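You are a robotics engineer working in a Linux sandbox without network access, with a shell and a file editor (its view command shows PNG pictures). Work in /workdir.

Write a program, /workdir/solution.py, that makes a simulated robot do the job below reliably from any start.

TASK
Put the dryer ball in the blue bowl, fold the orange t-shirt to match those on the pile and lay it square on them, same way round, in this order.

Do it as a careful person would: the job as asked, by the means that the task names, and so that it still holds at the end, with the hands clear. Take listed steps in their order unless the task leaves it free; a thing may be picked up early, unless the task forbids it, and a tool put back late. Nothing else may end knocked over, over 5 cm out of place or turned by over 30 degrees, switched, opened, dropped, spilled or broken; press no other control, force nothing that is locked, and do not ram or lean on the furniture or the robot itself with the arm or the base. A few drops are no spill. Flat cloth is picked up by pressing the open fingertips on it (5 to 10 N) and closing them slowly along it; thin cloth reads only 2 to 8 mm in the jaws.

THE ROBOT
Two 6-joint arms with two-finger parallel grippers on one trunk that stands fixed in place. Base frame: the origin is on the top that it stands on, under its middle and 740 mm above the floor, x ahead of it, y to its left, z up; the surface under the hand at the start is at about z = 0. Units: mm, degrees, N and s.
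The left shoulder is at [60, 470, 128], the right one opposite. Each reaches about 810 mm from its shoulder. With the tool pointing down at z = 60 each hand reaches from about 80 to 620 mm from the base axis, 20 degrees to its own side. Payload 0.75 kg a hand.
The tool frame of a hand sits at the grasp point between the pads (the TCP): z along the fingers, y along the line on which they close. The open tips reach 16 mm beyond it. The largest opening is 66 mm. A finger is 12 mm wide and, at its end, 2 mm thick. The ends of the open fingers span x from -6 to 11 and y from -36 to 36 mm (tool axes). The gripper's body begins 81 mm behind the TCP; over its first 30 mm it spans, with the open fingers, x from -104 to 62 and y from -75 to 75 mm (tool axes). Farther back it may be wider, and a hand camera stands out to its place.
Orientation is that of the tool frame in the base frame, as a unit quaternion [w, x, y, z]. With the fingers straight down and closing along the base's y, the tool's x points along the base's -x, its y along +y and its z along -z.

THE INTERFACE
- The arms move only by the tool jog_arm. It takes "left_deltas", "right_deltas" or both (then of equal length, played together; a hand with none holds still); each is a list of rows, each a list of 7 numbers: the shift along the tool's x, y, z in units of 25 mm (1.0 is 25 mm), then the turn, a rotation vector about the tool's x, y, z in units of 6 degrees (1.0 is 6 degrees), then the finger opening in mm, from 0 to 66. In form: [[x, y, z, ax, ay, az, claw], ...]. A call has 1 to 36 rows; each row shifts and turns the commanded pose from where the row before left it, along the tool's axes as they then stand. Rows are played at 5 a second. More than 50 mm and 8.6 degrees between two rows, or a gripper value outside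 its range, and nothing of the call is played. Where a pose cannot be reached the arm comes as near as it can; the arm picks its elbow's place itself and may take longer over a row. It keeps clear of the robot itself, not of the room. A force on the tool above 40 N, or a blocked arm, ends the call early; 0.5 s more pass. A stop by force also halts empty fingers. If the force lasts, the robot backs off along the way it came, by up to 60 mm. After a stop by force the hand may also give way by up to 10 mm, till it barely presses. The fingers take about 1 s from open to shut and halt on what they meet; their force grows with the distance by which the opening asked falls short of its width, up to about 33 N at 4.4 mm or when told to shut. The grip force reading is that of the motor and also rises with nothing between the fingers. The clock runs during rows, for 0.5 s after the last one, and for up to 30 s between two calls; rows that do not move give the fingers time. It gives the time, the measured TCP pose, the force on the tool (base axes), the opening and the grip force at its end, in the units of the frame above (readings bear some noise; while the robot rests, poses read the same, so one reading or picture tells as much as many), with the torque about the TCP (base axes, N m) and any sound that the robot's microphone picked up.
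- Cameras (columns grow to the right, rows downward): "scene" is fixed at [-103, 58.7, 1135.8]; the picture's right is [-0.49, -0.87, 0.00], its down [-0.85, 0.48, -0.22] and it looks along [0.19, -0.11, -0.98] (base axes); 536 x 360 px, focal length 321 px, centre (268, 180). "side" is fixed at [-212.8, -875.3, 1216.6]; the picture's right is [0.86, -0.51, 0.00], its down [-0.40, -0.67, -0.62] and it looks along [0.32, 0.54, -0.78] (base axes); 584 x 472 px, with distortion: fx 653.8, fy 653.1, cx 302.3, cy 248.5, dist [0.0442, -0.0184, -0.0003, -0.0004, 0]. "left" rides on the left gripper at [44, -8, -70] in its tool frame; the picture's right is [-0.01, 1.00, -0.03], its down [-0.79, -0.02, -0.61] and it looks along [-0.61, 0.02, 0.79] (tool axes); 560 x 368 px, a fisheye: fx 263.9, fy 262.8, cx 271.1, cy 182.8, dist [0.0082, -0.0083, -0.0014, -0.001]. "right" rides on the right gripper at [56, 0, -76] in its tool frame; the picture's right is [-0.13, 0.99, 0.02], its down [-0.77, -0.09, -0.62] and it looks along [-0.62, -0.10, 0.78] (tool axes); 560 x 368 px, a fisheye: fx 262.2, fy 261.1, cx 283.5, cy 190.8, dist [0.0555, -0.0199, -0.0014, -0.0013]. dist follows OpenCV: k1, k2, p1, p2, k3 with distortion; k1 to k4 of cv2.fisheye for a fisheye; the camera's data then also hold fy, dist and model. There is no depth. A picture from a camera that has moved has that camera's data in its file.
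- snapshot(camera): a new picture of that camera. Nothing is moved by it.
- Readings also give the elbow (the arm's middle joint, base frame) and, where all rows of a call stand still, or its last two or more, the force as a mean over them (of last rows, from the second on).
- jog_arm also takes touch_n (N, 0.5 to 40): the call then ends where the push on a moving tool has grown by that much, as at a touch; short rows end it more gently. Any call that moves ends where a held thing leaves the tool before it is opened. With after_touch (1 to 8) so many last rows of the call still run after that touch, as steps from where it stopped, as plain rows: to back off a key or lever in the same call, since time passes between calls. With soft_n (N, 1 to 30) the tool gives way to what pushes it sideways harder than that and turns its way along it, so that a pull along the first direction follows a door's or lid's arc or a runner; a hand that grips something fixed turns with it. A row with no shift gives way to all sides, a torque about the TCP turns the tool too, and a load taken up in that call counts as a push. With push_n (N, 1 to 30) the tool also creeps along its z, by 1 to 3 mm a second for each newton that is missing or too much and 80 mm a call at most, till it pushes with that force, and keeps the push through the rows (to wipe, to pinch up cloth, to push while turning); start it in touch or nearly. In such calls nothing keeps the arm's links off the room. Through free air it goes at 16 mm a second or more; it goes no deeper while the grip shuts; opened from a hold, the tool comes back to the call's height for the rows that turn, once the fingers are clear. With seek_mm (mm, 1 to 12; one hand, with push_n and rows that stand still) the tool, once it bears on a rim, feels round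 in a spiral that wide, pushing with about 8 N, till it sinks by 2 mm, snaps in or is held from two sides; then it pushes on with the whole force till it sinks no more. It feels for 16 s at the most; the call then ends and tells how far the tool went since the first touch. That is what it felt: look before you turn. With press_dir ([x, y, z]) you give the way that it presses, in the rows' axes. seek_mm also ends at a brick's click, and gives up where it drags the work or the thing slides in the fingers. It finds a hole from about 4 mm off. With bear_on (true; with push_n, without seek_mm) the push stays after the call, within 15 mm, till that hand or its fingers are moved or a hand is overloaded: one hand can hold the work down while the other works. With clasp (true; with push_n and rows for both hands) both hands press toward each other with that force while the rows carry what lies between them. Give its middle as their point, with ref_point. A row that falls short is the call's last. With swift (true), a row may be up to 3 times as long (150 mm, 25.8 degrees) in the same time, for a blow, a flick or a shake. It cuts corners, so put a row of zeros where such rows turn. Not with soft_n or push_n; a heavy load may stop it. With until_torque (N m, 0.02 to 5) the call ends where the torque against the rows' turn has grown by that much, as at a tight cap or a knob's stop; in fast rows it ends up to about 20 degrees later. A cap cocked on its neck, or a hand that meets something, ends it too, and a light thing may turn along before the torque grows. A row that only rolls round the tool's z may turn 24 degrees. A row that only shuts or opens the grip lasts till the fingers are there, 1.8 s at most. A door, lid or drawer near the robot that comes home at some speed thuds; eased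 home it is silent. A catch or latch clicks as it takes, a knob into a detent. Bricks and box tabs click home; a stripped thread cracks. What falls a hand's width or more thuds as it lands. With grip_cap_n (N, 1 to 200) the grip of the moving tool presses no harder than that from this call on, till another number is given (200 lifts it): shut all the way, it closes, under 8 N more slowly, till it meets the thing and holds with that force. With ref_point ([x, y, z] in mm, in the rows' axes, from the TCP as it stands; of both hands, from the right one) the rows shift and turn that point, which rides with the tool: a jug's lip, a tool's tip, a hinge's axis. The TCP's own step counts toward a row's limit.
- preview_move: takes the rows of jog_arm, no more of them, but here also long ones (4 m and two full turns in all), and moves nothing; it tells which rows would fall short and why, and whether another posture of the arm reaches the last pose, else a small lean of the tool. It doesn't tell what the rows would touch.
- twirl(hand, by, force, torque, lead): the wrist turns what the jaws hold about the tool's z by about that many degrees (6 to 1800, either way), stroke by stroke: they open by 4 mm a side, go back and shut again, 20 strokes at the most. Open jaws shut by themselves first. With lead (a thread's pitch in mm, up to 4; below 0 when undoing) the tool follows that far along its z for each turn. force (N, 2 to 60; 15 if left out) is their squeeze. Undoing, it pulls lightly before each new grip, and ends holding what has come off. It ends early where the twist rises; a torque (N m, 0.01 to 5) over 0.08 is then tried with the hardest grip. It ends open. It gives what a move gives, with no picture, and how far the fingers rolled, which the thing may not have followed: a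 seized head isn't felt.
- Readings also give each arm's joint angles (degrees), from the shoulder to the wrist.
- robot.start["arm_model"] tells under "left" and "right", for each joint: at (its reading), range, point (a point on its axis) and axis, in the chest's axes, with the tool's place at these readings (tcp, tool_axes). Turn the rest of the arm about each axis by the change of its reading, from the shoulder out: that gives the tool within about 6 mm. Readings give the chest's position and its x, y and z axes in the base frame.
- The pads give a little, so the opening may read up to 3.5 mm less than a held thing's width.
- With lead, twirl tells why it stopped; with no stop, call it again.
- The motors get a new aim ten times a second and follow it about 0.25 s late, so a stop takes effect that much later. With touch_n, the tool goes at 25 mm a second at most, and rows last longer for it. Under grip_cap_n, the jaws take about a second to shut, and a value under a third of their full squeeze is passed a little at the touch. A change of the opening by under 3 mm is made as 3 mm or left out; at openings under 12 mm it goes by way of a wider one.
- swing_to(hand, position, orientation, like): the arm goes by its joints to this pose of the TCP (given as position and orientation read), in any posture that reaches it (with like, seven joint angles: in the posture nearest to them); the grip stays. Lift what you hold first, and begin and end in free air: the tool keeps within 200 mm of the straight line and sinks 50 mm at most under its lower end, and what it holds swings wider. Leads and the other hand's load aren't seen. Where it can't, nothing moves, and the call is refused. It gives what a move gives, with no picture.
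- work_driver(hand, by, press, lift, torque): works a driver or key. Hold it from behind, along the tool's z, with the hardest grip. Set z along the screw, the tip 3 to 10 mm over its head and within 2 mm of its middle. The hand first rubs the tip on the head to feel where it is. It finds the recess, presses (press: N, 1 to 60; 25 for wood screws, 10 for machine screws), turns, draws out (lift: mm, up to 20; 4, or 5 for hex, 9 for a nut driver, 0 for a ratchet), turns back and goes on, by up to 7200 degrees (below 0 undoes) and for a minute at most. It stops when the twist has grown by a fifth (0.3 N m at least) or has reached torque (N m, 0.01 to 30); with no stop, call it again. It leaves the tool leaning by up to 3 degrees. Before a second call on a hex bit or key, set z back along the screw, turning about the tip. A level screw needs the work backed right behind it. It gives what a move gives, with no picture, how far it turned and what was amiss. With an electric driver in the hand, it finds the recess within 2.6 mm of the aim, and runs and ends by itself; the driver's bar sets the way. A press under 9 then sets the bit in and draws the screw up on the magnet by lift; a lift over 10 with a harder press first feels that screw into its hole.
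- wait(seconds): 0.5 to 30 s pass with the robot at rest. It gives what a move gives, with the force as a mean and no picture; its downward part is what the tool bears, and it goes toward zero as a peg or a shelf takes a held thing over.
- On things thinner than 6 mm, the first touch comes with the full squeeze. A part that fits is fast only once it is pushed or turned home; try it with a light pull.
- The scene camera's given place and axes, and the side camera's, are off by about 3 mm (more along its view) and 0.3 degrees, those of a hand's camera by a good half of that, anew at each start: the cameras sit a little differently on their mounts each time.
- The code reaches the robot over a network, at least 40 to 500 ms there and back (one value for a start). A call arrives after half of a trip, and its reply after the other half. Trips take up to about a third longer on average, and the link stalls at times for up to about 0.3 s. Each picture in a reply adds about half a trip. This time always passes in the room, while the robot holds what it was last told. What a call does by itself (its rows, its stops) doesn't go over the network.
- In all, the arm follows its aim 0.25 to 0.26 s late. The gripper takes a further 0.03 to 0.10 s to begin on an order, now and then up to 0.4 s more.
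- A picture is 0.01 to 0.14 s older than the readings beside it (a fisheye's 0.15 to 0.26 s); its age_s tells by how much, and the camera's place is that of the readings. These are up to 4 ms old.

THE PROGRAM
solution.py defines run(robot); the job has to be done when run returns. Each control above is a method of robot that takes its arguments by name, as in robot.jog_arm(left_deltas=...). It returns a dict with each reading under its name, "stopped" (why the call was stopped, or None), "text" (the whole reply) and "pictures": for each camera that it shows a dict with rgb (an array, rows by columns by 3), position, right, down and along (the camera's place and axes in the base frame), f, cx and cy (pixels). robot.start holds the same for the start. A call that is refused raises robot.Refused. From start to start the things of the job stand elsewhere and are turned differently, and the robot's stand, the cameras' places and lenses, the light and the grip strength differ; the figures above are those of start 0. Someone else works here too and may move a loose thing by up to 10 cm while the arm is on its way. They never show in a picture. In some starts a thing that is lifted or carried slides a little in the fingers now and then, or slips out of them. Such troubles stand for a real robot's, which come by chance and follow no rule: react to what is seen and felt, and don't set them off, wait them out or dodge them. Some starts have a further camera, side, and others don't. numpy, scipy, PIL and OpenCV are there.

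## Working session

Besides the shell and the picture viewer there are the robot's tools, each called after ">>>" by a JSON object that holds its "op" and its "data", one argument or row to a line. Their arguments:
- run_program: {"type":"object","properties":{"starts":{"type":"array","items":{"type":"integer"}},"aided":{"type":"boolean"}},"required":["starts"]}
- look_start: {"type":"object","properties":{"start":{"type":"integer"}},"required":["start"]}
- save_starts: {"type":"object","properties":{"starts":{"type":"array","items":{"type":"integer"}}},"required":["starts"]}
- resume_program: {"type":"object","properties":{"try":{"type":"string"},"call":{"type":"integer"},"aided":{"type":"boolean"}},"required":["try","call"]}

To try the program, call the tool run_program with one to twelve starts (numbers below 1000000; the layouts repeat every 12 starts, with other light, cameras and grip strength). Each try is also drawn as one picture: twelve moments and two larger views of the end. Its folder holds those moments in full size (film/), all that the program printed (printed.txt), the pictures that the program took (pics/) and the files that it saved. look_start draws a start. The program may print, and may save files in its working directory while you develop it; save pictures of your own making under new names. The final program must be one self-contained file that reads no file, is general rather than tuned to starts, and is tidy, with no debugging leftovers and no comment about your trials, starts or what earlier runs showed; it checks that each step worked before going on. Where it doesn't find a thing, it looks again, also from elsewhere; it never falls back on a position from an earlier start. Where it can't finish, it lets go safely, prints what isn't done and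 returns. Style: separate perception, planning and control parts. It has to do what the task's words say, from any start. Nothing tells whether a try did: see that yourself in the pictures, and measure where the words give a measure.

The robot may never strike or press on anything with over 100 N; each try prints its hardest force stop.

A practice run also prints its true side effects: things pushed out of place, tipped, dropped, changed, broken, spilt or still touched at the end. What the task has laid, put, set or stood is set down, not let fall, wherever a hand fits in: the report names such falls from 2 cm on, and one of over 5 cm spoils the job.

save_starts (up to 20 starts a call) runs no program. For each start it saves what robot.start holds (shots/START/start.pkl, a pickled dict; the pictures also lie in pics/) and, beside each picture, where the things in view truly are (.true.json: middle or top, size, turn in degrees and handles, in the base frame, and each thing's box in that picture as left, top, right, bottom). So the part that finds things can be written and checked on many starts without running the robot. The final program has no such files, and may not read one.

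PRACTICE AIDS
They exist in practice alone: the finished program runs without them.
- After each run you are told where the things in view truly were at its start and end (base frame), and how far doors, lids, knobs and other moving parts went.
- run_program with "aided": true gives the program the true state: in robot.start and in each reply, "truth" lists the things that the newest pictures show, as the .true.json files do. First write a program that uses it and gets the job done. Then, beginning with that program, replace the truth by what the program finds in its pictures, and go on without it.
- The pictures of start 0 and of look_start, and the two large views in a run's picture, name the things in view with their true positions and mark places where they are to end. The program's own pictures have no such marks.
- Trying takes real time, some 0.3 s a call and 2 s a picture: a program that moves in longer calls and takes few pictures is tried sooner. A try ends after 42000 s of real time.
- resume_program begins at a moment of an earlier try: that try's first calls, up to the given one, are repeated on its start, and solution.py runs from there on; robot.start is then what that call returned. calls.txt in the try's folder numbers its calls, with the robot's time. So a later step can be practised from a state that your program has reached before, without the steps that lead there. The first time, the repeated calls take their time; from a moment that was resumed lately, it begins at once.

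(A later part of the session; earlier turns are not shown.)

```bash
cd /workdir && cat src/1_geometry.py src/2_perception.py
```

```text
"""Put the dryer ball in the bowl, then spread, fold and stack the orange t-shirt.

Lengths are in mm and angles in degrees. Places are given in the world frame: the base frame
as the scene camera sees it, with the table top at z = 0.
"""
from collections import namedtuple

import cv2
import numpy as np
from scipy import ndimage
from scipy.spatial import cKDTree
from scipy.spatial.transform import Rotation

# ======================================================================================
# Geometry
# ======================================================================================

HANDS = ("left", "right")
SIDE = {"left": 1, "right": -1}
SHOULDER = {"left": np.array([60.0, 470.0, 128.0]), "right": np.array([60.0, -470.0, 128.0])}
UPPER_ARM, FOREARM, WRIST_TO_TIP = 305.9, 300.0, 215.7
TCP_TO_TIP = np.array([0.0, 0.0, 16.0])
UP = np.array([0.0, 0.0, 1.0])
TRUNK_RADIUS = 55.0


def unit(vector):
    return np.asarray(vector, float) / max(np.linalg.norm(vector), 1e-9)


def heading(angle):
    return np.array([np.cos(np.radians(angle)), np.sin(np.radians(angle))])


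def bearing(vector):
    return float(np.degrees(np.arctan2(vector[1], vector[0])))


def wrapped(angle, period=360.0):
    return (angle + period / 2) % period - period / 2


def at_height(point, z):
    return np.array([point[0], point[1], z], float)


def tool(yaw, lean=0.0, toward=0.0):
    """Fingers down and turned by yaw; their tips then swung by lean toward a bearing."""
    x, y = heading(toward)
    return (Rotation.from_rotvec([lean * y, -lean * x, 0.0], degrees=True)
            * Rotation.from_euler("yz", [180.0, yaw], degrees=True))


class Frame:
    """A place and a direction on the table, with coordinates along it and to its left."""

    def __init__(self, origin, angle):
        self.origin = np.array(origin[:2], float)
        self.angle = float(wrapped(angle))
        self.along, self.across = heading(angle), heading(angle + 90)

    def point(self, along, across, z=0.0):
        return at_height(self.origin + along * self.along + across * self.across, z)

    def to_world(self, points):
        return self.origin + np.asarray(points, float) @ np.array([self.along, self.across])

    def to_local(self, points):
        return self.turned_in(np.asarray(points, float)[..., :2] - self.origin)

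    def turned_in(self, vectors):
        return vectors @ np.array([self.along, self.across]).T


class Posture:
    """The elbow-up posture of an arm for a pose of its fingertips."""

    def __init__(self, hand, tip, turn):
        _, closing, fingers = turn.as_matrix().T
        shoulder = SHOULDER[hand]
        wrist = np.asarray(tip, float) - WRIST_TO_TIP * fingers
        span = wrist - shoulder
        self.stretch = float(np.linalg.norm(span))
        length = min(self.stretch, UPPER_ARM + FOREARM - 0.1)
        rise = np.arctan2(span[2], np.hypot(span[0], span[1]))
        upper = rise + np.arccos((UPPER_ARM**2 + length**2 - FOREARM**2) / (2 * UPPER_ARM * length))
        outward = unit(at_height(span, 0))
        hinge = np.cross(UP, outward)
        elbow = shoulder + UPPER_ARM * (np.cos(upper) * outward + np.sin(upper) * UP)
        forearm = unit(wrist - elbow)
        wrist_hinge = unit(np.cross(forearm, fingers))
        self.upper_arm_rise = np.degrees(upper)
        self.wrist_bend = np.degrees(np.arccos(np.clip(forearm @ fingers, -1, 1)))
        self.roll = np.degrees(np.arctan2(np.cross(wrist_hinge, closing) @ fingers,
                                          wrist_hinge @ closing))
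        self.axes = np.array([UP, hinge, hinge, forearm, wrist_hinge, fingers])
        self.pivots = np.array([shoulder, shoulder, elbow, wrist, wrist, wrist])

    def feasible(self):
        return (self.stretch < 592 and self.upper_arm_rise > 10 and 8 < self.wrist_bend < 123
                and abs(self.roll) < 172)

    def twists(self):
        """The hand's twist (turn, shift) for an offset of each joint and of the arm's foot."""
        return np.block([[self.axes.T, np.zeros((3, 3))],
                         [np.cross(self.pivots, self.axes).T, np.eye(3)]])


class Picture:
    """An image together with the model of the camera that took it."""

    def __init__(self, data):
        self.rgb = np.asarray(data["rgb"], np.float32)
        self.position = np.array(data["position"], float)
        self.axes = np.array([data["right"], data["down"], data["along"]], float)
        self.focal = np.array([data["f"], data.get("fy", data["f"])], float)
        self.centre = np.array([data["cx"], data["cy"]], float) - 0.5
        self.fisheye = data.get("model") == "fisheye"
        self.dist = np.array(data.get("dist", np.zeros(5)), float)

    def project(self, points):
        """Pixels of the points; far outside the image for those that the lens does not show."""
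        x, y, z = np.moveaxis((np.asarray(points, float) - self.position) @ self.axes.T, -1, 0)
        k = self.dist
        radius = np.maximum(np.hypot(x, y), 1e-9)
        angle = np.arctan2(radius, z)
        if self.fisheye:
            scale = angle * np.polyval([*k[3::-1], 1.0], angle**2) / radius
            a, b = x * scale, y * scale
        else:
            x, y = x / np.maximum(z, 1.0), y / np.maximum(z, 1.0)
            r2 = x * x + y * y
            scale = 1 + r2 * (k[0] + r2 * (k[1] + r2 * k[4]))
            a = x * scale + 2 * k[2] * x * y + k[3] * (r2 + 2 * x * x)
            b = y * scale + 2 * k[3] * x * y + k[2] * (r2 + 2 * y * y)
        pixels = np.stack([a, b], -1) * self.focal + self.centre
        return np.where((angle < 0.98)[..., None], pixels, -1e4)

    def shows(self, pixels, margin=2):
        size = np.array(self.rgb.shape[1::-1])
        return np.all((pixels >= margin) & (pixels <= size - 1 - margin), axis=-1)

    def rays(self, pixels):
        points = ((np.asarray(pixels, float) - self.centre) / self.focal).reshape(-1, 1, 2)
        undistort = cv2.fisheye.undistortPoints if self.fisheye else cv2.undistortPoints
        flat = undistort(points, np.eye(3), self.dist).reshape(-1, 2)
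        rays = np.column_stack([flat, np.ones(len(flat))]) @ self.axes
        return rays / np.linalg.norm(rays, axis=1, keepdims=True)

    def on_level(self, pixels, z):
        rays = self.rays(pixels)
        return self.position + rays * ((z - self.position[2]) / np.minimum(rays[:, 2:], -1e-3))


# ======================================================================================
# Perception
# ======================================================================================

CELL = 2.0
GRID_ORIGIN = np.array([-240.0, -620.0])
GRID = GRID_ORIGIN + CELL * np.moveaxis(np.indices((430, 620)), 0, -1)
CLOTH_LEVEL = 4.0

Outline = namedtuple("Outline", "points normals")
Body = namedtuple("Body", "frame width match")


def sampled(image, pixels):
    pixels = pixels.astype(np.float32)
    return cv2.remap(image, pixels[..., 0], pixels[..., 1], cv2.INTER_LINEAR)


def from_above(picture, z):
    """The picture redrawn on the grid for things at height z, and the cells that it shows."""
    pixels = picture.project(np.dstack([GRID, np.full(GRID.shape[:2], z)]))
    return sampled(picture.rgb, pixels), picture.shows(pixels)


def table_colour(picture):
    """The colour of the bare table: the median of the pale, grey spots between the arms."""
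    x, y = np.meshgrid(np.arange(-150, 440, 10.0), np.arange(-520, 520, 10.0))
    pixels = picture.project(np.dstack([x, y, 0 * x]))
    colours = sampled(picture.rgb, pixels)[picture.shows(pixels)]
    colours = colours[np.ptp(colours, axis=1) < 0.25 * colours.max(axis=1)]
    if len(colours) < 10:
        return np.full(3, 190.0, np.float32)
    light = colours.sum(axis=1)
    return np.median(colours[light > 0.7 * np.percentile(light, 97)], axis=0)


def orange(balanced):
    """Where colours, given relative to the table's, are at least half way to the shirt's."""
    red, green, blue = np.moveaxis(balanced, -1, 0)
    warmth = (red - blue) / (red + 0.05)
    core = (warmth > 0.33) & (red > 1.1 * green) & (red > 0.6)
    level = np.median(warmth[core]) if core.sum() > 50 else 0.6
    return (warmth > 0.5 * level) & (red > green) & (red > 0.25)


def largest(mask):
    labels, count = ndimage.label(mask)
    return labels == 1 + np.argmax(np.bincount(labels.ravel())[1:]) if count else mask


def border(mask, smoothing=1.5):
    """The outer border of a mask's largest part as (row, column), with its outward normals."""
    contours, _ = cv2.findContours(mask.astype(np.uint8), cv2.RETR_EXTERNAL, cv2.CHAIN_APPROX_NONE)
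    cells = max(contours, key=cv2.contourArea)[:, 0, ::-1].astype(float)
    tangents = ndimage.gaussian_filter1d(cells, 2.5 * smoothing, axis=0, order=1, mode="wrap")
    normals = tangents[:, ::-1] * [1, -1]
    normals /= np.maximum(np.linalg.norm(normals, axis=1, keepdims=True), 1e-9)
    cells = ndimage.gaussian_filter1d(cells, smoothing, axis=0, mode="wrap")
    return Outline(cells + 0.5 * normals, normals)


def outline_of(mask):
    cells, normals = border(mask)
    return Outline(GRID_ORIGIN + CELL * cells, normals)


class Shirt:
    """The orange shirt as it is seen from above."""

    def __init__(self, picture, z=CLOTH_LEVEL):
        colours, seen = from_above(picture, z)
        balanced = colours / table_colour(picture)
        near = (np.abs(GRID[..., 1]) < 560) & (GRID[..., 0] > -150)
        cloth = largest(ndimage.binary_opening(orange(balanced * near[..., None]) & seen))
        self.mask = ndimage.binary_fill_holes(cloth)
        self.outline = outline_of(self.mask)


def shirt_edge_rays(picture):
    """Rays of a hand camera to where the shirt borders on the bare table."""
    balanced = cv2.GaussianBlur(picture.rgb, (0, 0), 1.0) / table_colour(picture)
    cloth = ndimage.binary_opening(orange(balanced), iterations=2)
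    table = (balanced.min(axis=2) > 0.55) & (np.ptp(balanced, axis=2) < 0.2) & ~cloth
    edge = cloth & ~ndimage.binary_erosion(cloth, border_value=1)
    edge &= ndimage.binary_dilation(ndimage.binary_erosion(table, iterations=2), iterations=5)
    pixels = np.argwhere(edge)[::3, ::-1]
    return picture.rays(pixels) if len(pixels) else np.zeros((0, 3))


def fit_body(outline, widths=(265, 345), length=200):
    """The hem and the two sides next to it: a frame at the hem's middle, toward the neck."""
    steps = np.linalg.norm(outline.points - np.roll(outline.points, 1, axis=0), axis=1)
    best = None
    for angle in np.arange(0.0, 360.0, 1.0):
        frame = Frame((0, 0), angle)
        along, across = frame.to_local(outline.points).T
        facing = frame.turned_in(outline.normals)
        hem = (facing[:, 0] < -0.85) & (along < along.min() + 40)
        if hem.sum() < 20:
            continue
        start = np.median(along[hem])
        beside = along < start + length
        sides = [beside & (sign * facing[:, 1] > 0.85) for sign in (1, -1)]
        if min(side.sum() for side in sides) < 15:
            continue
        left, right = (np.median(across[side]) for side in sides)
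        if not widths[0] < left - right < widths[1]:
            continue
        stray = beside & ((across > left + 20) | (across < right - 20))
        misses = np.select([hem, *sides], [along - start, across - left, across - right], 1e3)
        matched = steps @ np.where(stray, -1.0, 1 / (1 + (misses / 10) ** 2))
        match = matched / (left - right + 2 * length)
        if best is None or match > best.match:
            best = Body(Frame(frame.point(start, (left + right) / 2), angle), left - right, match)
    return best


def farthest(outline, direction, among=None):
    """The outline's farthest point in a direction."""
    points = outline.points if among is None else outline.points[among]
    return points[np.argmax(points @ direction)]


class Calibration:
    """Running estimate of how an arm's true place differs from its readings."""

    def __init__(self, hand):
        self.hand = hand
        self.offsets = np.zeros(9)
        spread = np.r_[np.radians([0.6, 0.5, 0.7, 2.0, 2.0, 2.0]), 7.0, 7.0, 7.0]
        self.information = np.diag(spread**-2.0)

    def corrected(self, tip, turn, sign=1):
        """The true pose for a pose as read; with sign -1, the reading for a true pose."""
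        spin, shift = np.split(sign * Posture(self.hand, tip, turn).twists() @ self.offsets, 2)
        return tip + shift + np.cross(spin, tip), Rotation.from_rotvec(spin) * turn

    def observe_height(self, tip, turn, z, spread=1.5):
        """Take in that the fingertips, read at this pose, are truly at height z."""
        slope = np.r_[np.cross(tip, UP), UP] @ Posture(self.hand, tip, turn).twists()
        self.information += np.outer(slope, slope) / spread**2
        miss = z - tip[2] - slope @ self.offsets
        self.offsets += np.linalg.solve(self.information, slope * miss / spread**2)

    def observe_outline(self, tip, turn, eye, rays, outline, z=CLOTH_LEVEL, spread=2.5):
        """Take in that rays of the hand camera, as read, truly end on a known outline."""
        twists = Posture(self.hand, tip, turn).twists()
        tree = cKDTree(outline.points)
        rays = rays[rays[:, 2] < -0.45]
        if len(rays) < 20:
            return None
        offsets = self.offsets
        for tolerance in (25, 18, 12, 8, 6, 5, 5):
            spin, shift = np.split(twists @ offsets, 2)
            origin, turned = eye + shift + np.cross(spin, eye), Rotation.from_rotvec(spin).apply(rays)
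            ranges = (z - origin[2]) / turned[:, 2]
            points = origin + turned * ranges[:, None]
            gaps, nearest = tree.query(points[:, :2])
            normals = outline.normals[nearest]
            misses = np.sum((points[:, :2] - outline.points[nearest]) * normals, axis=1)
            slant = -np.sum(normals * turned[:, :2], axis=1) / turned[:, 2]
            pull = np.column_stack([normals, slant])
            slopes = np.hstack([np.cross(points, pull), pull]) @ twists
            # Points within a few cm of each other share their error, so they count as one.
            crowd = cKDTree(points).query_ball_point(points, 25.0, return_length=True)
            weights = 1 / (crowd * spread**2 * (1 + 4 * slant**2) * (1 + (gaps / tolerance) ** 2) ** 2)
            gained = slopes.T @ (weights[:, None] * slopes)
            offsets = offsets - np.linalg.solve(
                self.information + gained,
                slopes.T @ (weights * misses) + self.information @ (offsets - self.offsets))
        self.offsets, self.information = offsets, self.information + gained
        return float(np.median(gaps))
```

```bash
cd /workdir && cat src/3_planning.py src/4_control.py src/x_debug.py
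```

```text
# ======================================================================================
# Planning
# ======================================================================================

Waypoint = namedtuple("Waypoint", "tip turn opening speed", defaults=(None, None, None, 220.0))


def reach_bearing(hand, point):
    return bearing(np.asarray(point)[:2] - SHOULDER[hand][:2])


def yaw_closing_along(hand, point, direction):
    """Of the two yaws that close the fingers along a bearing, the one with less wrist roll."""
    ahead = reach_bearing(hand, point)
    return ahead + wrapped(direction - 90 - ahead, 180)


# ======================================================================================
# Control
# ======================================================================================

ROWS_PER_SECOND, ROWS_PER_CALL = 5, 36
SHIFT_UNIT, TURN_UNIT = 25.0, 6.0
LONGEST_SHIFT, LONGEST_TURN = 46.0, 8.3


class Setback(Exception):
    """A step did not go as planned."""


class Arm:
    """What is known of one arm: its last command, its readings and its calibration."""

    def __init__(self, hand, reply):
        self.hand = hand
        self.calibration = Calibration(hand)
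        self.read(reply)
        self.adopt_reading()
        self.opening = min(self.width, 66.0)

    def read(self, reply):
        w, x, y, z = reply[self.hand + "_orientation"]
        turn = Rotation.from_quat([x, y, z, w])
        self.reading = np.array(reply[self.hand + "_position"]) + turn.apply(TCP_TO_TIP), turn
        self.force = np.array(reply[self.hand + "_ft_force"], float)
        self.width = float(reply[self.hand + "_grip_width"])

    def adopt_reading(self):
        self.command = self.reading

    @property
    def tip(self):
        return self.calibration.corrected(*self.reading)[0]

    @property
    def goal(self):
        return Waypoint(*self.calibration.corrected(*self.command), self.opening)

    @property
    def stiffness(self):
        """Newtons for each mm by which the fingertips are commanded into the table."""
        reach = np.linalg.norm(self.tip[:2] - SHOULDER[self.hand][:2])
        return float(np.clip(1.2 * (510 / reach) ** 2.5, 0.5, 4.0))

    def command_for(self, tip, turn):
        """The command for a pose, with the tool leaning no more than the arm's reach needs."""
        x, y = heading(reach_bearing(self.hand, tip))
        for lean in range(0, 100, 2):
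            leaning = Rotation.from_rotvec([lean * y, -lean * x, 0.0], degrees=True) * turn
            command = self.calibration.corrected(np.asarray(tip, float), leaning, -1)
            if Posture(self.hand, *command).feasible():
                return command
        raise Setback(f"the {self.hand} hand cannot reach {np.round(tip)}")

    def rows_needed(self, command, speed):
        shift = np.linalg.norm(command[0] - self.command[0])
        turn = np.degrees((self.command[1].inv() * command[1]).magnitude())
        stride = min(speed / ROWS_PER_SECOND, LONGEST_SHIFT)
        return int(np.ceil(max(shift / stride, turn / LONGEST_TURN, 1)))

    def rows_to(self, command, opening, count):
        """Rows that lead evenly to a new command, which then counts as given."""
        (tip, turn), first_opening = self.command, self.opening
        stride = (command[0] - tip) / count
        spin = (turn.inv() * command[1]).as_rotvec(degrees=True) / count
        step = Rotation.from_rotvec(spin, degrees=True)
        rows = []
        for width in np.linspace(first_opening, opening, count + 1)[1:]:
            shift = turn.inv().apply(stride) + TCP_TO_TIP - step.apply(TCP_TO_TIP)
            rows.append(np.r_[shift / SHIFT_UNIT, spin / TURN_UNIT, width].tolist())
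            turn = turn * step
        self.command, self.opening = command, opening
        return rows


class Rig:
    """The robot's two arms and its cameras."""

    def __init__(self, robot):
        self.robot = robot
        self.arms = {hand: Arm(hand, robot.start) for hand in HANDS}

    def picture(self, camera):
        return Picture(self.robot.snapshot(camera=camera)["pictures"][camera])

    def move(self, paths, **options):
        """Lead the hands through their waypoints, in step with each other."""
        rows = {hand: [] for hand in paths}
        legs = {hand: self._legs(hand, path) for hand, path in paths.items()}
        for index in range(max(map(len, legs.values()))):
            leg = {hand: own[min(index, len(own) - 1)] for hand, own in legs.items()}
            count = max(self.arms[hand].rows_needed(command, speed)
                        for hand, (command, _, speed) in leg.items())
            for hand, (command, opening, _) in leg.items():
                rows[hand] += self.arms[hand].rows_to(command, opening, count)
        return self._play(rows, options)

    def _legs(self, hand, path):
        arm = self.arms[hand]
        last, legs = arm.goal, []
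        for waypoint in path:
            last = Waypoint(*(old if new is None else new for old, new in zip(last, waypoint)))
            legs.append((arm.command_for(last.tip, last.turn), last.opening, last.speed))
        return legs

    def _play(self, rows, options):
        for first in range(0, max(map(len, rows.values())), ROWS_PER_CALL):
            part = {hand + "_deltas": own[first:first + ROWS_PER_CALL] for hand, own in rows.items()}
            reply = self.robot.jog_arm(**part, **options)
            for arm in self.arms.values():
                arm.read(reply)
            if reply["stopped"] or "out of reach" in reply["text"]:
                for hand in rows:
                    self.arms[hand].adopt_reading()
                return False
        return True

    def press(self, spots, force=9.0):
        """Lower the open fingertips on to cloth until each hand bears on it with the force."""
        self.move({hand: [Waypoint(at_height(spot, 12), speed=120),
                          Waypoint(at_height(spot, 1 - force / self.arms[hand].stiffness), speed=50)]
                   for hand, spot in spots.items()})
        for _ in range(4):
            lacking = {hand: force - self.arms[hand].force[2] for hand in spots}
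            paths = {hand: [Waypoint(self.arms[hand].goal.tip - UP * lack / self.arms[hand].stiffness
                                     - UP * (2.0 if lack > 4 else 0.0))]
                     for hand, lack in lacking.items() if not -5 < lack < 2.5}
            if not paths:
                break
            self.move(paths)
        for hand in spots:
            self.arms[hand].calibration.observe_height(*self.arms[hand].reading, 1.5)


# ---------------- development only
import os,time,pickle,builtins,traceback
np.set_printoptions(suppress=True,precision=1,linewidth=200)
def log(*a):
    with open('log.txt','a') as f: builtins.print(*a,file=f)
START=int(os.getcwd().split('start')[-1].split('_')[0]) if 'start' in os.getcwd() else 0
class Spy:
    def __init__(s,robot):
        s.r=robot; s.start=robot.start; s.Refused=robot.Refused; s.n=0; s.t0=time.time(); s.rig=None; s.truth=[]
    def __getattr__(s,name):
        def call(**k):
            r=getattr(s.r,name)(**k); s.n+=1
            if name=='snapshot':
                s.truth=r.get('truth',[])
                for t in s.truth:
                    if t['name'].startswith('orange') and k['camera']=='scene': log('   truth',s.n,np.int_(t['own_corners']).tolist(),'neck',t['neck'],'open',t['lies_open'],'top',t['top_z'],'box',np.int_(t['corners'])[:,:2].tolist())
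            elif 'time_s' in r and s.rig:
                who='/'.join([f.name for f in traceback.extract_stack()[:-1] if f.name not in('move','_play')][-2:])
                out=[]
                for h,a in s.rig.arms.items():
                    if h+'_deltas' in k or name!='jog_arm':
                        a.read(r); lean=np.degrees(np.arccos(-a.reading[1].as_matrix()[2,2]))
                        out.append(f"{h[0]}{np.int_(a.tip.round())} e{np.int_((a.reading[0]-a.command[0]).round())} F{np.int_(a.force.round())} w{a.width} L{lean:.0f}")
                log(' '.join(f"[{s.n} {r['time_s']:.0f}s/{time.time()-s.t0:.0f}] {who} {' | '.join(out)}".split()))
                extra=[l for l in r['text'].split('\n') if not l.startswith(('time_s','left_','right_','chest','left joints','right joints','stops so'))]
                if extra: log('   !!',extra)
            if s.rig:
                os.makedirs('st',exist_ok=True)
                pickle.dump({h:(a.command,a.opening,a.calibration.offsets,a.calibration.information,a.reading) for h,a in s.rig.arms.items()},open(f'st/{s.n}.pkl','wb'))
            return r
        return call
def resume(robot,tr,n):
    spy=Spy(robot); spy.n=n
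    if 'left_position' not in spy.start: spy.start=spy.wait(seconds=0.5)
    rig=Rig(spy); spy.rig=rig
    for h,v in pickle.load(open(f'/workdir/runs/{tr}/st/{n}.pkl','rb')).items():
        a=rig.arms[h]; a.command,a.opening,a.calibration.offsets,a.calibration.information=v[:4]
    return rig
```

```bash
cd /workdir && cat src/x_exp.py exp.py; cat tools/fake.py tools/mm.py
```

```text
W=Waypoint
PARK={'left':W((300,400,200),tool(-45)),'right':W((300,-440,200),tool(45))}
def look(rig,hands=HANDS,up=70):
    paths={}
    for h in hands:
        g=rig.arms[h].goal; back=-g.turn.apply(UP)
        paths[h]=[W(g.tip+back*30+UP*6,speed=100),W(g.tip+back*30+UP*up),PARK[h]]
    if paths: rig.move(paths)
    sh=Shirt(rig.picture('scene')); rig.picture('side'); return sh
def take(rig,sh,grips,hover=35,cal=2.5,force=9):
    """grips: hand -> (spot, turn, opening, slide during closing)"""
    rig.move({h:[W(at_height(g[0],100),g[1],g[2]),W(at_height(g[0],hover),speed=170)] for h,g in grips.items()})
    spots={}
    for h,g in grips.items():
        a=rig.arms[h]
        if cal:
            p=rig.picture(h); t0=a.tip
            res=a.calibration.observe_outline(*a.reading,p.position,shirt_edge_rays(p),sh.outline,spread=cal)
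            log('   cal',h,res and round(res,1),'moved',a.tip-t0,np.degrees(a.calibration.offsets[:6]),a.calibration.offsets[6:])
        spots[h]=np.asarray(g[0])[:2]-np.clip((a.reading[0]-a.command[0])[:2],-6,6)
    rig.press(spots,force)
    rig.move({h:[W(rig.arms[h].goal.tip+at_height(g[3] if len(g)>3 else (0,0),0)*u,None,g[2]*(1-u)) for u in (.25,.5,.75,1,1,1)] for h,g in grips.items()})
def release(rig,hands=HANDS,w=30): rig.move({h:[W(opening=w)] for h in hands})
def carry(rig,F,path,span,yaws,lean=0,order=HANDS):
    rig.move({h:[W(F.point(a,sg*span/2,z),tool(yaws[h],lean,reach_bearing(h,F.point(a,sg*span/2))),None,210) for a,z in path] for h,sg in zip(order,(1,-1))})
def s1(rig,up):
    L=np.array([225,-12.]); R=np.array([368,-183.])
    take(rig,None,{'left':(L,tool(-110),50),'right':(R,tool(0),50)},60,0)
    rig.move({'left':[W((260,30,150))],'right':[W((340,-210,150))]})
    F=Frame((0,-20),0); yaws={'left':-90,'right':-30}
    if up: carry(rig,F,[(330,340),(440,320),(380,180),(150,70),(140,15)],430,yaws,20)
    else: carry(rig,F,[(250,340),(130,330),(170,180),(370,70),(380,15)],430,yaws,20)
    release(rig,w=40); return look(rig)
def take_hem(rig,sh):
    b=fit_body(sh.outline); F=b.frame; log('body',F.origin,F.angle,b.width,b.match)
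    gs=[]
    for sg in (1,-1):
        c=farthest(sh.outline,-F.along+sg*F.across,F.to_local(sh.outline.points)[:,0]<80)
        gs.append(c+F.along*11-sg*F.across*17)
    gs.sort(key=lambda p:-p[1]); yaws={h:yaw_closing_along(h,g,F.angle) for h,g in zip(HANDS,gs)}
    take(rig,sh,{h:(g,tool(yaws[h]),34) for h,g in zip(HANDS,gs)})
    return F,yaws
def s2x(rig,sh,hem=70,cy=-10):
    take_hem(rig,sh)
    carry(rig,Frame((0,cy),0),[(230,250),(400,470),(500,450),(500,250),(440,90),(hem+25,35),(hem+20,10)],275,{'left':-90,'right':90},10)
    release(rig); return look(rig)
def s2y(rig,sh,cx=262,hem=-180):
    take_hem(rig,sh)
    carry(rig,Frame((0,-10),0),[(370,200),(cx,460)],275,{'left':-90,'right':90},10)
    carry(rig,Frame((cx,60),-30),[(0,460)],275,{'left':-115,'right':70},10)
    carry(rig,Frame((cx,130),-60),[(0,460)],275,{'left':-140,'right':45},10)
    F=Frame((cx,0),-90)
    carry(rig,F,[(-215,450),(-215,380),(-170,260),(-20,130),(-hem-25,35),(-hem-20,12)],275,{'left':-170,'right':10},0)
    release(rig); return look(rig)
def arc(F,sg,a0,b0,a1,b1,height,yaw,tilt,start=None,zend=14):
    out=[]
    for t in (30,60,90,120,150,180):
        u=(1-np.cos(np.radians(t)))/2; k=np.clip((t-30)/130,0,1)
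        r=tool(yaw,tilt*k,F.angle+90*sg) if start is None else start
        out.append(W(F.point(a0+(a1-a0)*u,sg*(b0+(b1-b0)*u),height*np.sin(np.radians(t))+zend*u+4*(1-u)),r,None,130))
    return out
def reachable(rig,h,spot,close):
    yaw=yaw_closing_along(h,spot,close); to=reach_bearing(h,spot)
    for lean in range(0,80,2):
        y=yaw if lean<3 else to
        if Posture(h,*rig.arms[h].calibration.corrected(at_height(spot,35),tool(y,lean,to),-1)).stretch<586: break
    return y,tool(y,lean,to),lean
def edge_job(rig,sh,F,h,sg,a=30,depth=20,out=10,tilt=45,half=90,zend=14):
    loc=F.to_local(sh.outline.points); m=(abs(loc[:,0]-a)<10)&(sg*loc[:,1]>0); e=(sg*loc[m,1]).max()
    spot=F.point(a,sg*(e+(out-depth)/2)); yaw,turn,lean=reachable(rig,h,spot,F.angle+90)
    b0=e-depth; r=b0-half; log('edge',h,sg,e,lean)
    if lean>2:
        spot=F.point(a,sg*(e-12)); return (spot,turn,30),arc(F,sg,a,b0+8,a,half-r-8,r*0.9,yaw,tilt,zend=zend)
    return (spot,turn,depth+out,-sg*F.across*(depth+out)/2),arc(F,sg,a,b0,a,half-r+4,r*0.85,yaw,tilt,zend=zend)
def sleeve_job(rig,sh,F,h,sg,tilt=45,half=90,aim=0):
    loc=F.to_local(sh.outline.points); c=F.to_local(farthest(sh.outline,sg*F.across+aim*F.along,loc[:,0]>200))
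    a,e=c[0]-(4 if aim==0 else -12),sg*c[1]
    spot=F.point(a,sg*(e-14)); yaw,turn,lean=reachable(rig,h,spot,F.angle+90); log('sleeve',h,sg,a,e,lean)
    b0=e-30; r=b0-half
    if lean>2:
        spot=F.point(a,sg*(e-22)); yaw,turn,lean=reachable(rig,h,spot,F.angle+90)
        return (spot,turn,36),arc(F,sg,a,b0+8,a,half-r,r*0.8,yaw,tilt,start=turn,zend=18)
    return (spot,turn,36,-sg*F.across*16),arc(F,sg,a,b0,a,half-r+8,r*0.8,yaw,tilt,zend=18)
def do(rig,sh,jobs,see=True):
    take(rig,sh,{h:j[0] for h,j in jobs.items()})
    rig.move({h:j[1] for h,j in jobs.items()}); rig.picture('side')
    release(rig,list(jobs),24)
    return look(rig,list(jobs))
def body(sh):
    b=fit_body(sh.outline); log('body',b.frame.origin,b.frame.angle,b.width,b.match); return b.frame
def run(robot):
    spy=Spy(robot); rig=Rig(spy); spy.rig=rig; v=START//12
    if v<4:
        sh=s2y(rig,s1(rig,True)); F=body(sh)
        k=[dict(),dict(tilt=60,depth=26,out=4),dict(tilt=20),dict(depth=16,out=12,half=82)][v]
        for sg in (1,-1):
            sh=do(rig,sh,{'right':edge_job(rig,sh,F,'right',sg,**k),'left':sleeve_job(rig,sh,F,'left',sg,tilt=k.get('tilt',45))})
        return
    sh=s2x(rig,s1(rig,False),hem=85,cy=0); F=body(sh)
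    if v<8:
        aim=[0,0,-0.9,-0.9][v-4]; k=[dict(),dict(a=60,depth=16,half=82),dict(half=82),dict(a=60,depth=26,out=4)][v-4]
        for h in HANDS: sh=do(rig,sh,{h:sleeve_job(rig,sh,F,h,SIDE[h],tilt=30,aim=aim)})
        for h in HANDS: sh=do(rig,sh,{h:edge_job(rig,sh,F,h,SIDE[h],tilt=30,**k)})
    elif v<10:
        for h,o in (HANDS,HANDS[::-1]):
            sh=do(rig,sh,{h:edge_job(rig,sh,F,h,SIDE[h],tilt=30,a=[40,70][v-8],half=[90,84][v-8]),o:sleeve_job(rig,sh,F,o,SIDE[h])})
    else:
        for h,o in (HANDS,HANDS[::-1]):
            sh=do(rig,sh,{o:edge_job(rig,sh,F,o,SIDE[h],tilt=50,a=[50,75][v-10],half=[90,84][v-10]),h:sleeve_job(rig,sh,F,h,SIDE[h],tilt=30)})
"""kinematic stand-in for the robot: replays saved scene pictures, to catch plain bugs"""
import sys; sys.path.insert(0,'/workdir'); sys.path.insert(0,'/workdir/tools')
from cam import *
from scipy.spatial.transform import Rotation as R
class Fake:
    class Refused(Exception): pass
    def __init__(s,st,scenes):
        s.start=start(st); s.s=dict(s.start); s.scenes=list(scenes)
    def jog_arm(s,**k):
        n=0
        for h in ('left','right'):
            if h+'_deltas' not in k: continue
            q=s.s[h+'_orientation']; r=R.from_quat([*q[1:],q[0]]); p=np.array(s.s[h+'_position']); n=len(k[h+'_deltas']); assert 1<=n<=36
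            for row in k[h+'_deltas']:
                row=np.array(row); assert np.linalg.norm(row[:3])<=2 and np.linalg.norm(row[3:6])*6<=8.6 and 0<=row[6]<=66,row
                p=p+r.apply(row[:3]*25); r=r*R.from_rotvec(row[3:6]*6,degrees=True)
            q=r.as_quat(); s.s[h+'_orientation']=[q[3],*q[:3]]; s.s[h+'_position']=p; s.s[h+'_grip_width']=max(3,row[6])
            s.s[h+'_ft_force']=[0,0,9 if (p+r.apply([0,0,16]))[2]<8 else 0]
        s.s['time_s']+=n/5+0.7
        return dict(s.s,text='',stopped=None)
    def wait(s,seconds): return dict(s.s,text='',stopped=None)
    def snapshot(s,camera):
        p=s.start['pictures'][camera]
        if camera=='scene' and s.scenes: p=load(s.scenes.pop(0) if len(s.scenes)>1 else s.scenes[0])
        if camera in('left','right'): p=dict(p,rgb=p['rgb']*0)
        return {'pictures':{camera:p}}
"""mm.py run[:s1,s2] [cams] [slice a:b of pictures] [W]: pictures of every start of a run"""
from m import *
def dirs(spec):
    a,_,ss=spec.partition(':')
    n=max(int(os.path.basename(d).split('_')[0]) for d in glob.glob('/workdir/runs/*')) if a=='last' else int(a)
    ds=sorted(glob.glob(f'/workdir/runs/{n:03d}_*'),key=lambda d:int(d.split('start')[-1].split('_')[0]))
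    return [d for d in ds if not ss or d.split('start')[-1] in ss.split(',')]
if __name__=='__main__':
    cams=(sys.argv[2] if len(sys.argv)>2 else 'scene,side,left,right').split(',')
    sl=sys.argv[3] if len(sys.argv)>3 else ':'
    W=int(sys.argv[4]) if len(sys.argv)>4 else 420
    rows=[]
    for d in dirs(sys.argv[1]):
        fs=[f for f in sorted(glob.glob(d+'/pics/*.png')) if os.path.basename(f)[:-4].split('_')[1] in cams and not os.path.basename(f).startswith('000')]
        fs=eval(f'fs[{sl}]') if ':' in sl else [fs[int(i)] for i in sl.split(',') if -len(fs)<=int(i)<len(fs)]
        r=[tile(f,W,W*5//6) for f in fs]
        for t in r: cv2.putText(t,'s'+d.split('start')[-1],(4,34),0,0.55,(0,0,255),2)
        rows.append(r)
    n=max(map(len,rows)); c=max(1,1700//W)
    if n<=c: c=c//n*n
    ims=[]
    for r in rows: ims+=r+[np.zeros((W*5//6,W,3),np.uint8)]*((n-len(r)) if n<=c else (-len(r))%c)
    cv2.imwrite('/workdir/v/a.png',grid(ims,c))
```

View /workdir/start0/pics/000_side.png

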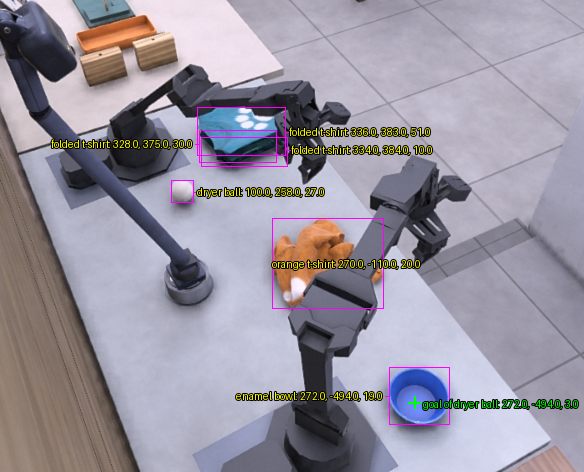

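```bash
cd /workdir && ls runs runs/005_start0 runs/005_start0/pics && cat tools/cam.py tools/m.py && cd tools && python mm.py 5:0,12,24,36 scene,side -4: 420
```

```text
runs:
002_start0
003_start0
004_start0
004_start12
004_start24
004_start36
005_start0
005_start1
005_start12
005_start24
005_start36
005_start48
005_start5
005_start6
005_start60
005_start72
005_start8
005_start84

runs/005_start0:
calls.txt
data.pkl
film
film.png
log.txt
pics
printed.txt
solution.py

runs/005_start0/pics:
000_left.json
000_left.png
000_right.json
000_right.png
000_scene.json
000_scene.png
000_side.json
000_side.png
013_scene.json
013_scene.png
014_side.json
014_side.png
022_left.json
022_left.png
023_right.json
023_right.png
026_scene.json
026_scene.png
027_side.json
027_side.png
030_scene.json
030_scene.png
031_side.json
031_side.png
036_scene.json
036_scene.png
037_side.json
037_side.png
import numpy as np, cv2, pickle, json
def project(p, P):
    P=np.asarray(P,float); d=P-np.asarray(p['position'])
    x=d@np.asarray(p['right']); y=d@np.asarray(p['down']); z=d@np.asarray(p['along'])
    k=p.get('dist'); fy=p.get('fy',p['f'])
    if p.get('model')=='fisheye':
        r=np.hypot(x,y); t=np.arctan2(r,z); t2=t*t
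        s=t*(1+t2*(k[0]+t2*(k[1]+t2*(k[2]+t2*k[3]))))/np.maximum(r,1e-9)
        s=np.where(t>1.45,1e3,s)
        a,b=x*s,y*s
    else:
        a,b=x/z,y/z
        if k is not None:
            r2=a*a+b*b; g=1+r2*(k[0]+r2*(k[1]+r2*k[4]))
            a,b=a*g+2*k[2]*a*b+k[3]*(r2+2*a*a), b*g+k[2]*(r2+2*b*b)+2*k[3]*a*b
    return np.stack([p['f']*a+p['cx'],fy*b+p['cy']],-1)
def top(p,z=0,x0=-350,x1=600,y0=-700,y1=700,res=2.0,grid=True):
    # picture: up = +x, left = +y
    xs=np.arange(x1,x0,-res); ys=np.arange(y1,y0,-res)
    X,Y=np.meshgrid(xs,ys,indexing='ij')
    uv=project(p,np.stack([X,Y,np.full_like(X,z)],-1)).astype(np.float32)
    im=cv2.remap(np.ascontiguousarray(p['rgb'][...,::-1]),uv[...,0]-0.5,uv[...,1]-0.5,cv2.INTER_CUBIC)
    if grid:
        for x in range(-400,700,100):
            for y in range(-700,701,100):
                c=(int((y1-y)/res),int((x1-x)/res))
                cv2.drawMarker(im,c,(0,0,255) if x==0 or y==0 else (255,0,255),cv2.MARKER_CROSS,5)
    return im
def start(s): return pickle.load(open(f'/workdir/shots/{s}/start.pkl','rb'))
def load(f):
    p=json.load(open(f[:-4]+'.json')); p['rgb']=cv2.imread(f)[...,::-1].copy()
    for k in ('position','right','down','along'): p[k]=np.array(p[k])
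    return p
"""montage: m.py rundir [cams] [from] [to] ; scene is drawn top-down"""
import sys,glob,os
sys.path.insert(0,'/workdir/tools')
from cam import *
def tile(f,W=480,H=400):
    p=load(f); n=os.path.basename(f)[:-4]
    if 'scene' in n: im=top(p,0,-130,570,-420,420,840/W)
    else:
        im=p['rgb'][...,::-1]; k=min(W/im.shape[1],H/im.shape[0]); im=cv2.resize(im,None,fx=k,fy=k,interpolation=cv2.INTER_AREA if k<1 else cv2.INTER_CUBIC)
    o=np.zeros((H,W,3),np.uint8); o[:im.shape[0],:im.shape[1]]=im[:H,:W]
    cv2.putText(o,n,(4,16),0,0.55,(0,0,0),3);cv2.putText(o,n,(4,16),0,0.55,(0,255,255),1)
    return o
def grid(ims,c=4):
    c=min(c,len(ims))
    while len(ims)%c: ims.append(np.zeros_like(ims[0]))
    return np.vstack([np.hstack(ims[i:i+c]) for i in range(0,len(ims),c)])
def rundir(a):
    return sorted(glob.glob('/workdir/runs/*'),key=lambda d:int(os.path.basename(d).split('_')[0]))[-1] if a=='last' else glob.glob(f'/workdir/runs/{int(a):03d}_*')[0]
if __name__=='__main__':
    d=rundir(sys.argv[1]); cams=(sys.argv[2] if len(sys.argv)>2 else 'scene,side,left,right').split(',')
    lo=int(sys.argv[3]) if len(sys.argv)>3 else 1; hi=int(sys.argv[4]) if len(sys.argv)>4 else 9999
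    W=int(sys.argv[5]) if len(sys.argv)>5 else 420
    fs=[f for f in sorted(glob.glob(d+'/pics/*.png')) if os.path.basename(f)[:-4].split('_')[1] in cams and lo<=int(os.path.basename(f).split('_')[0])<=hi]
    cv2.imwrite('/workdir/v/a.png',grid([tile(f,W,W*5//6) for f in fs],max(1,1700//W))); print(d,len(fs))
```

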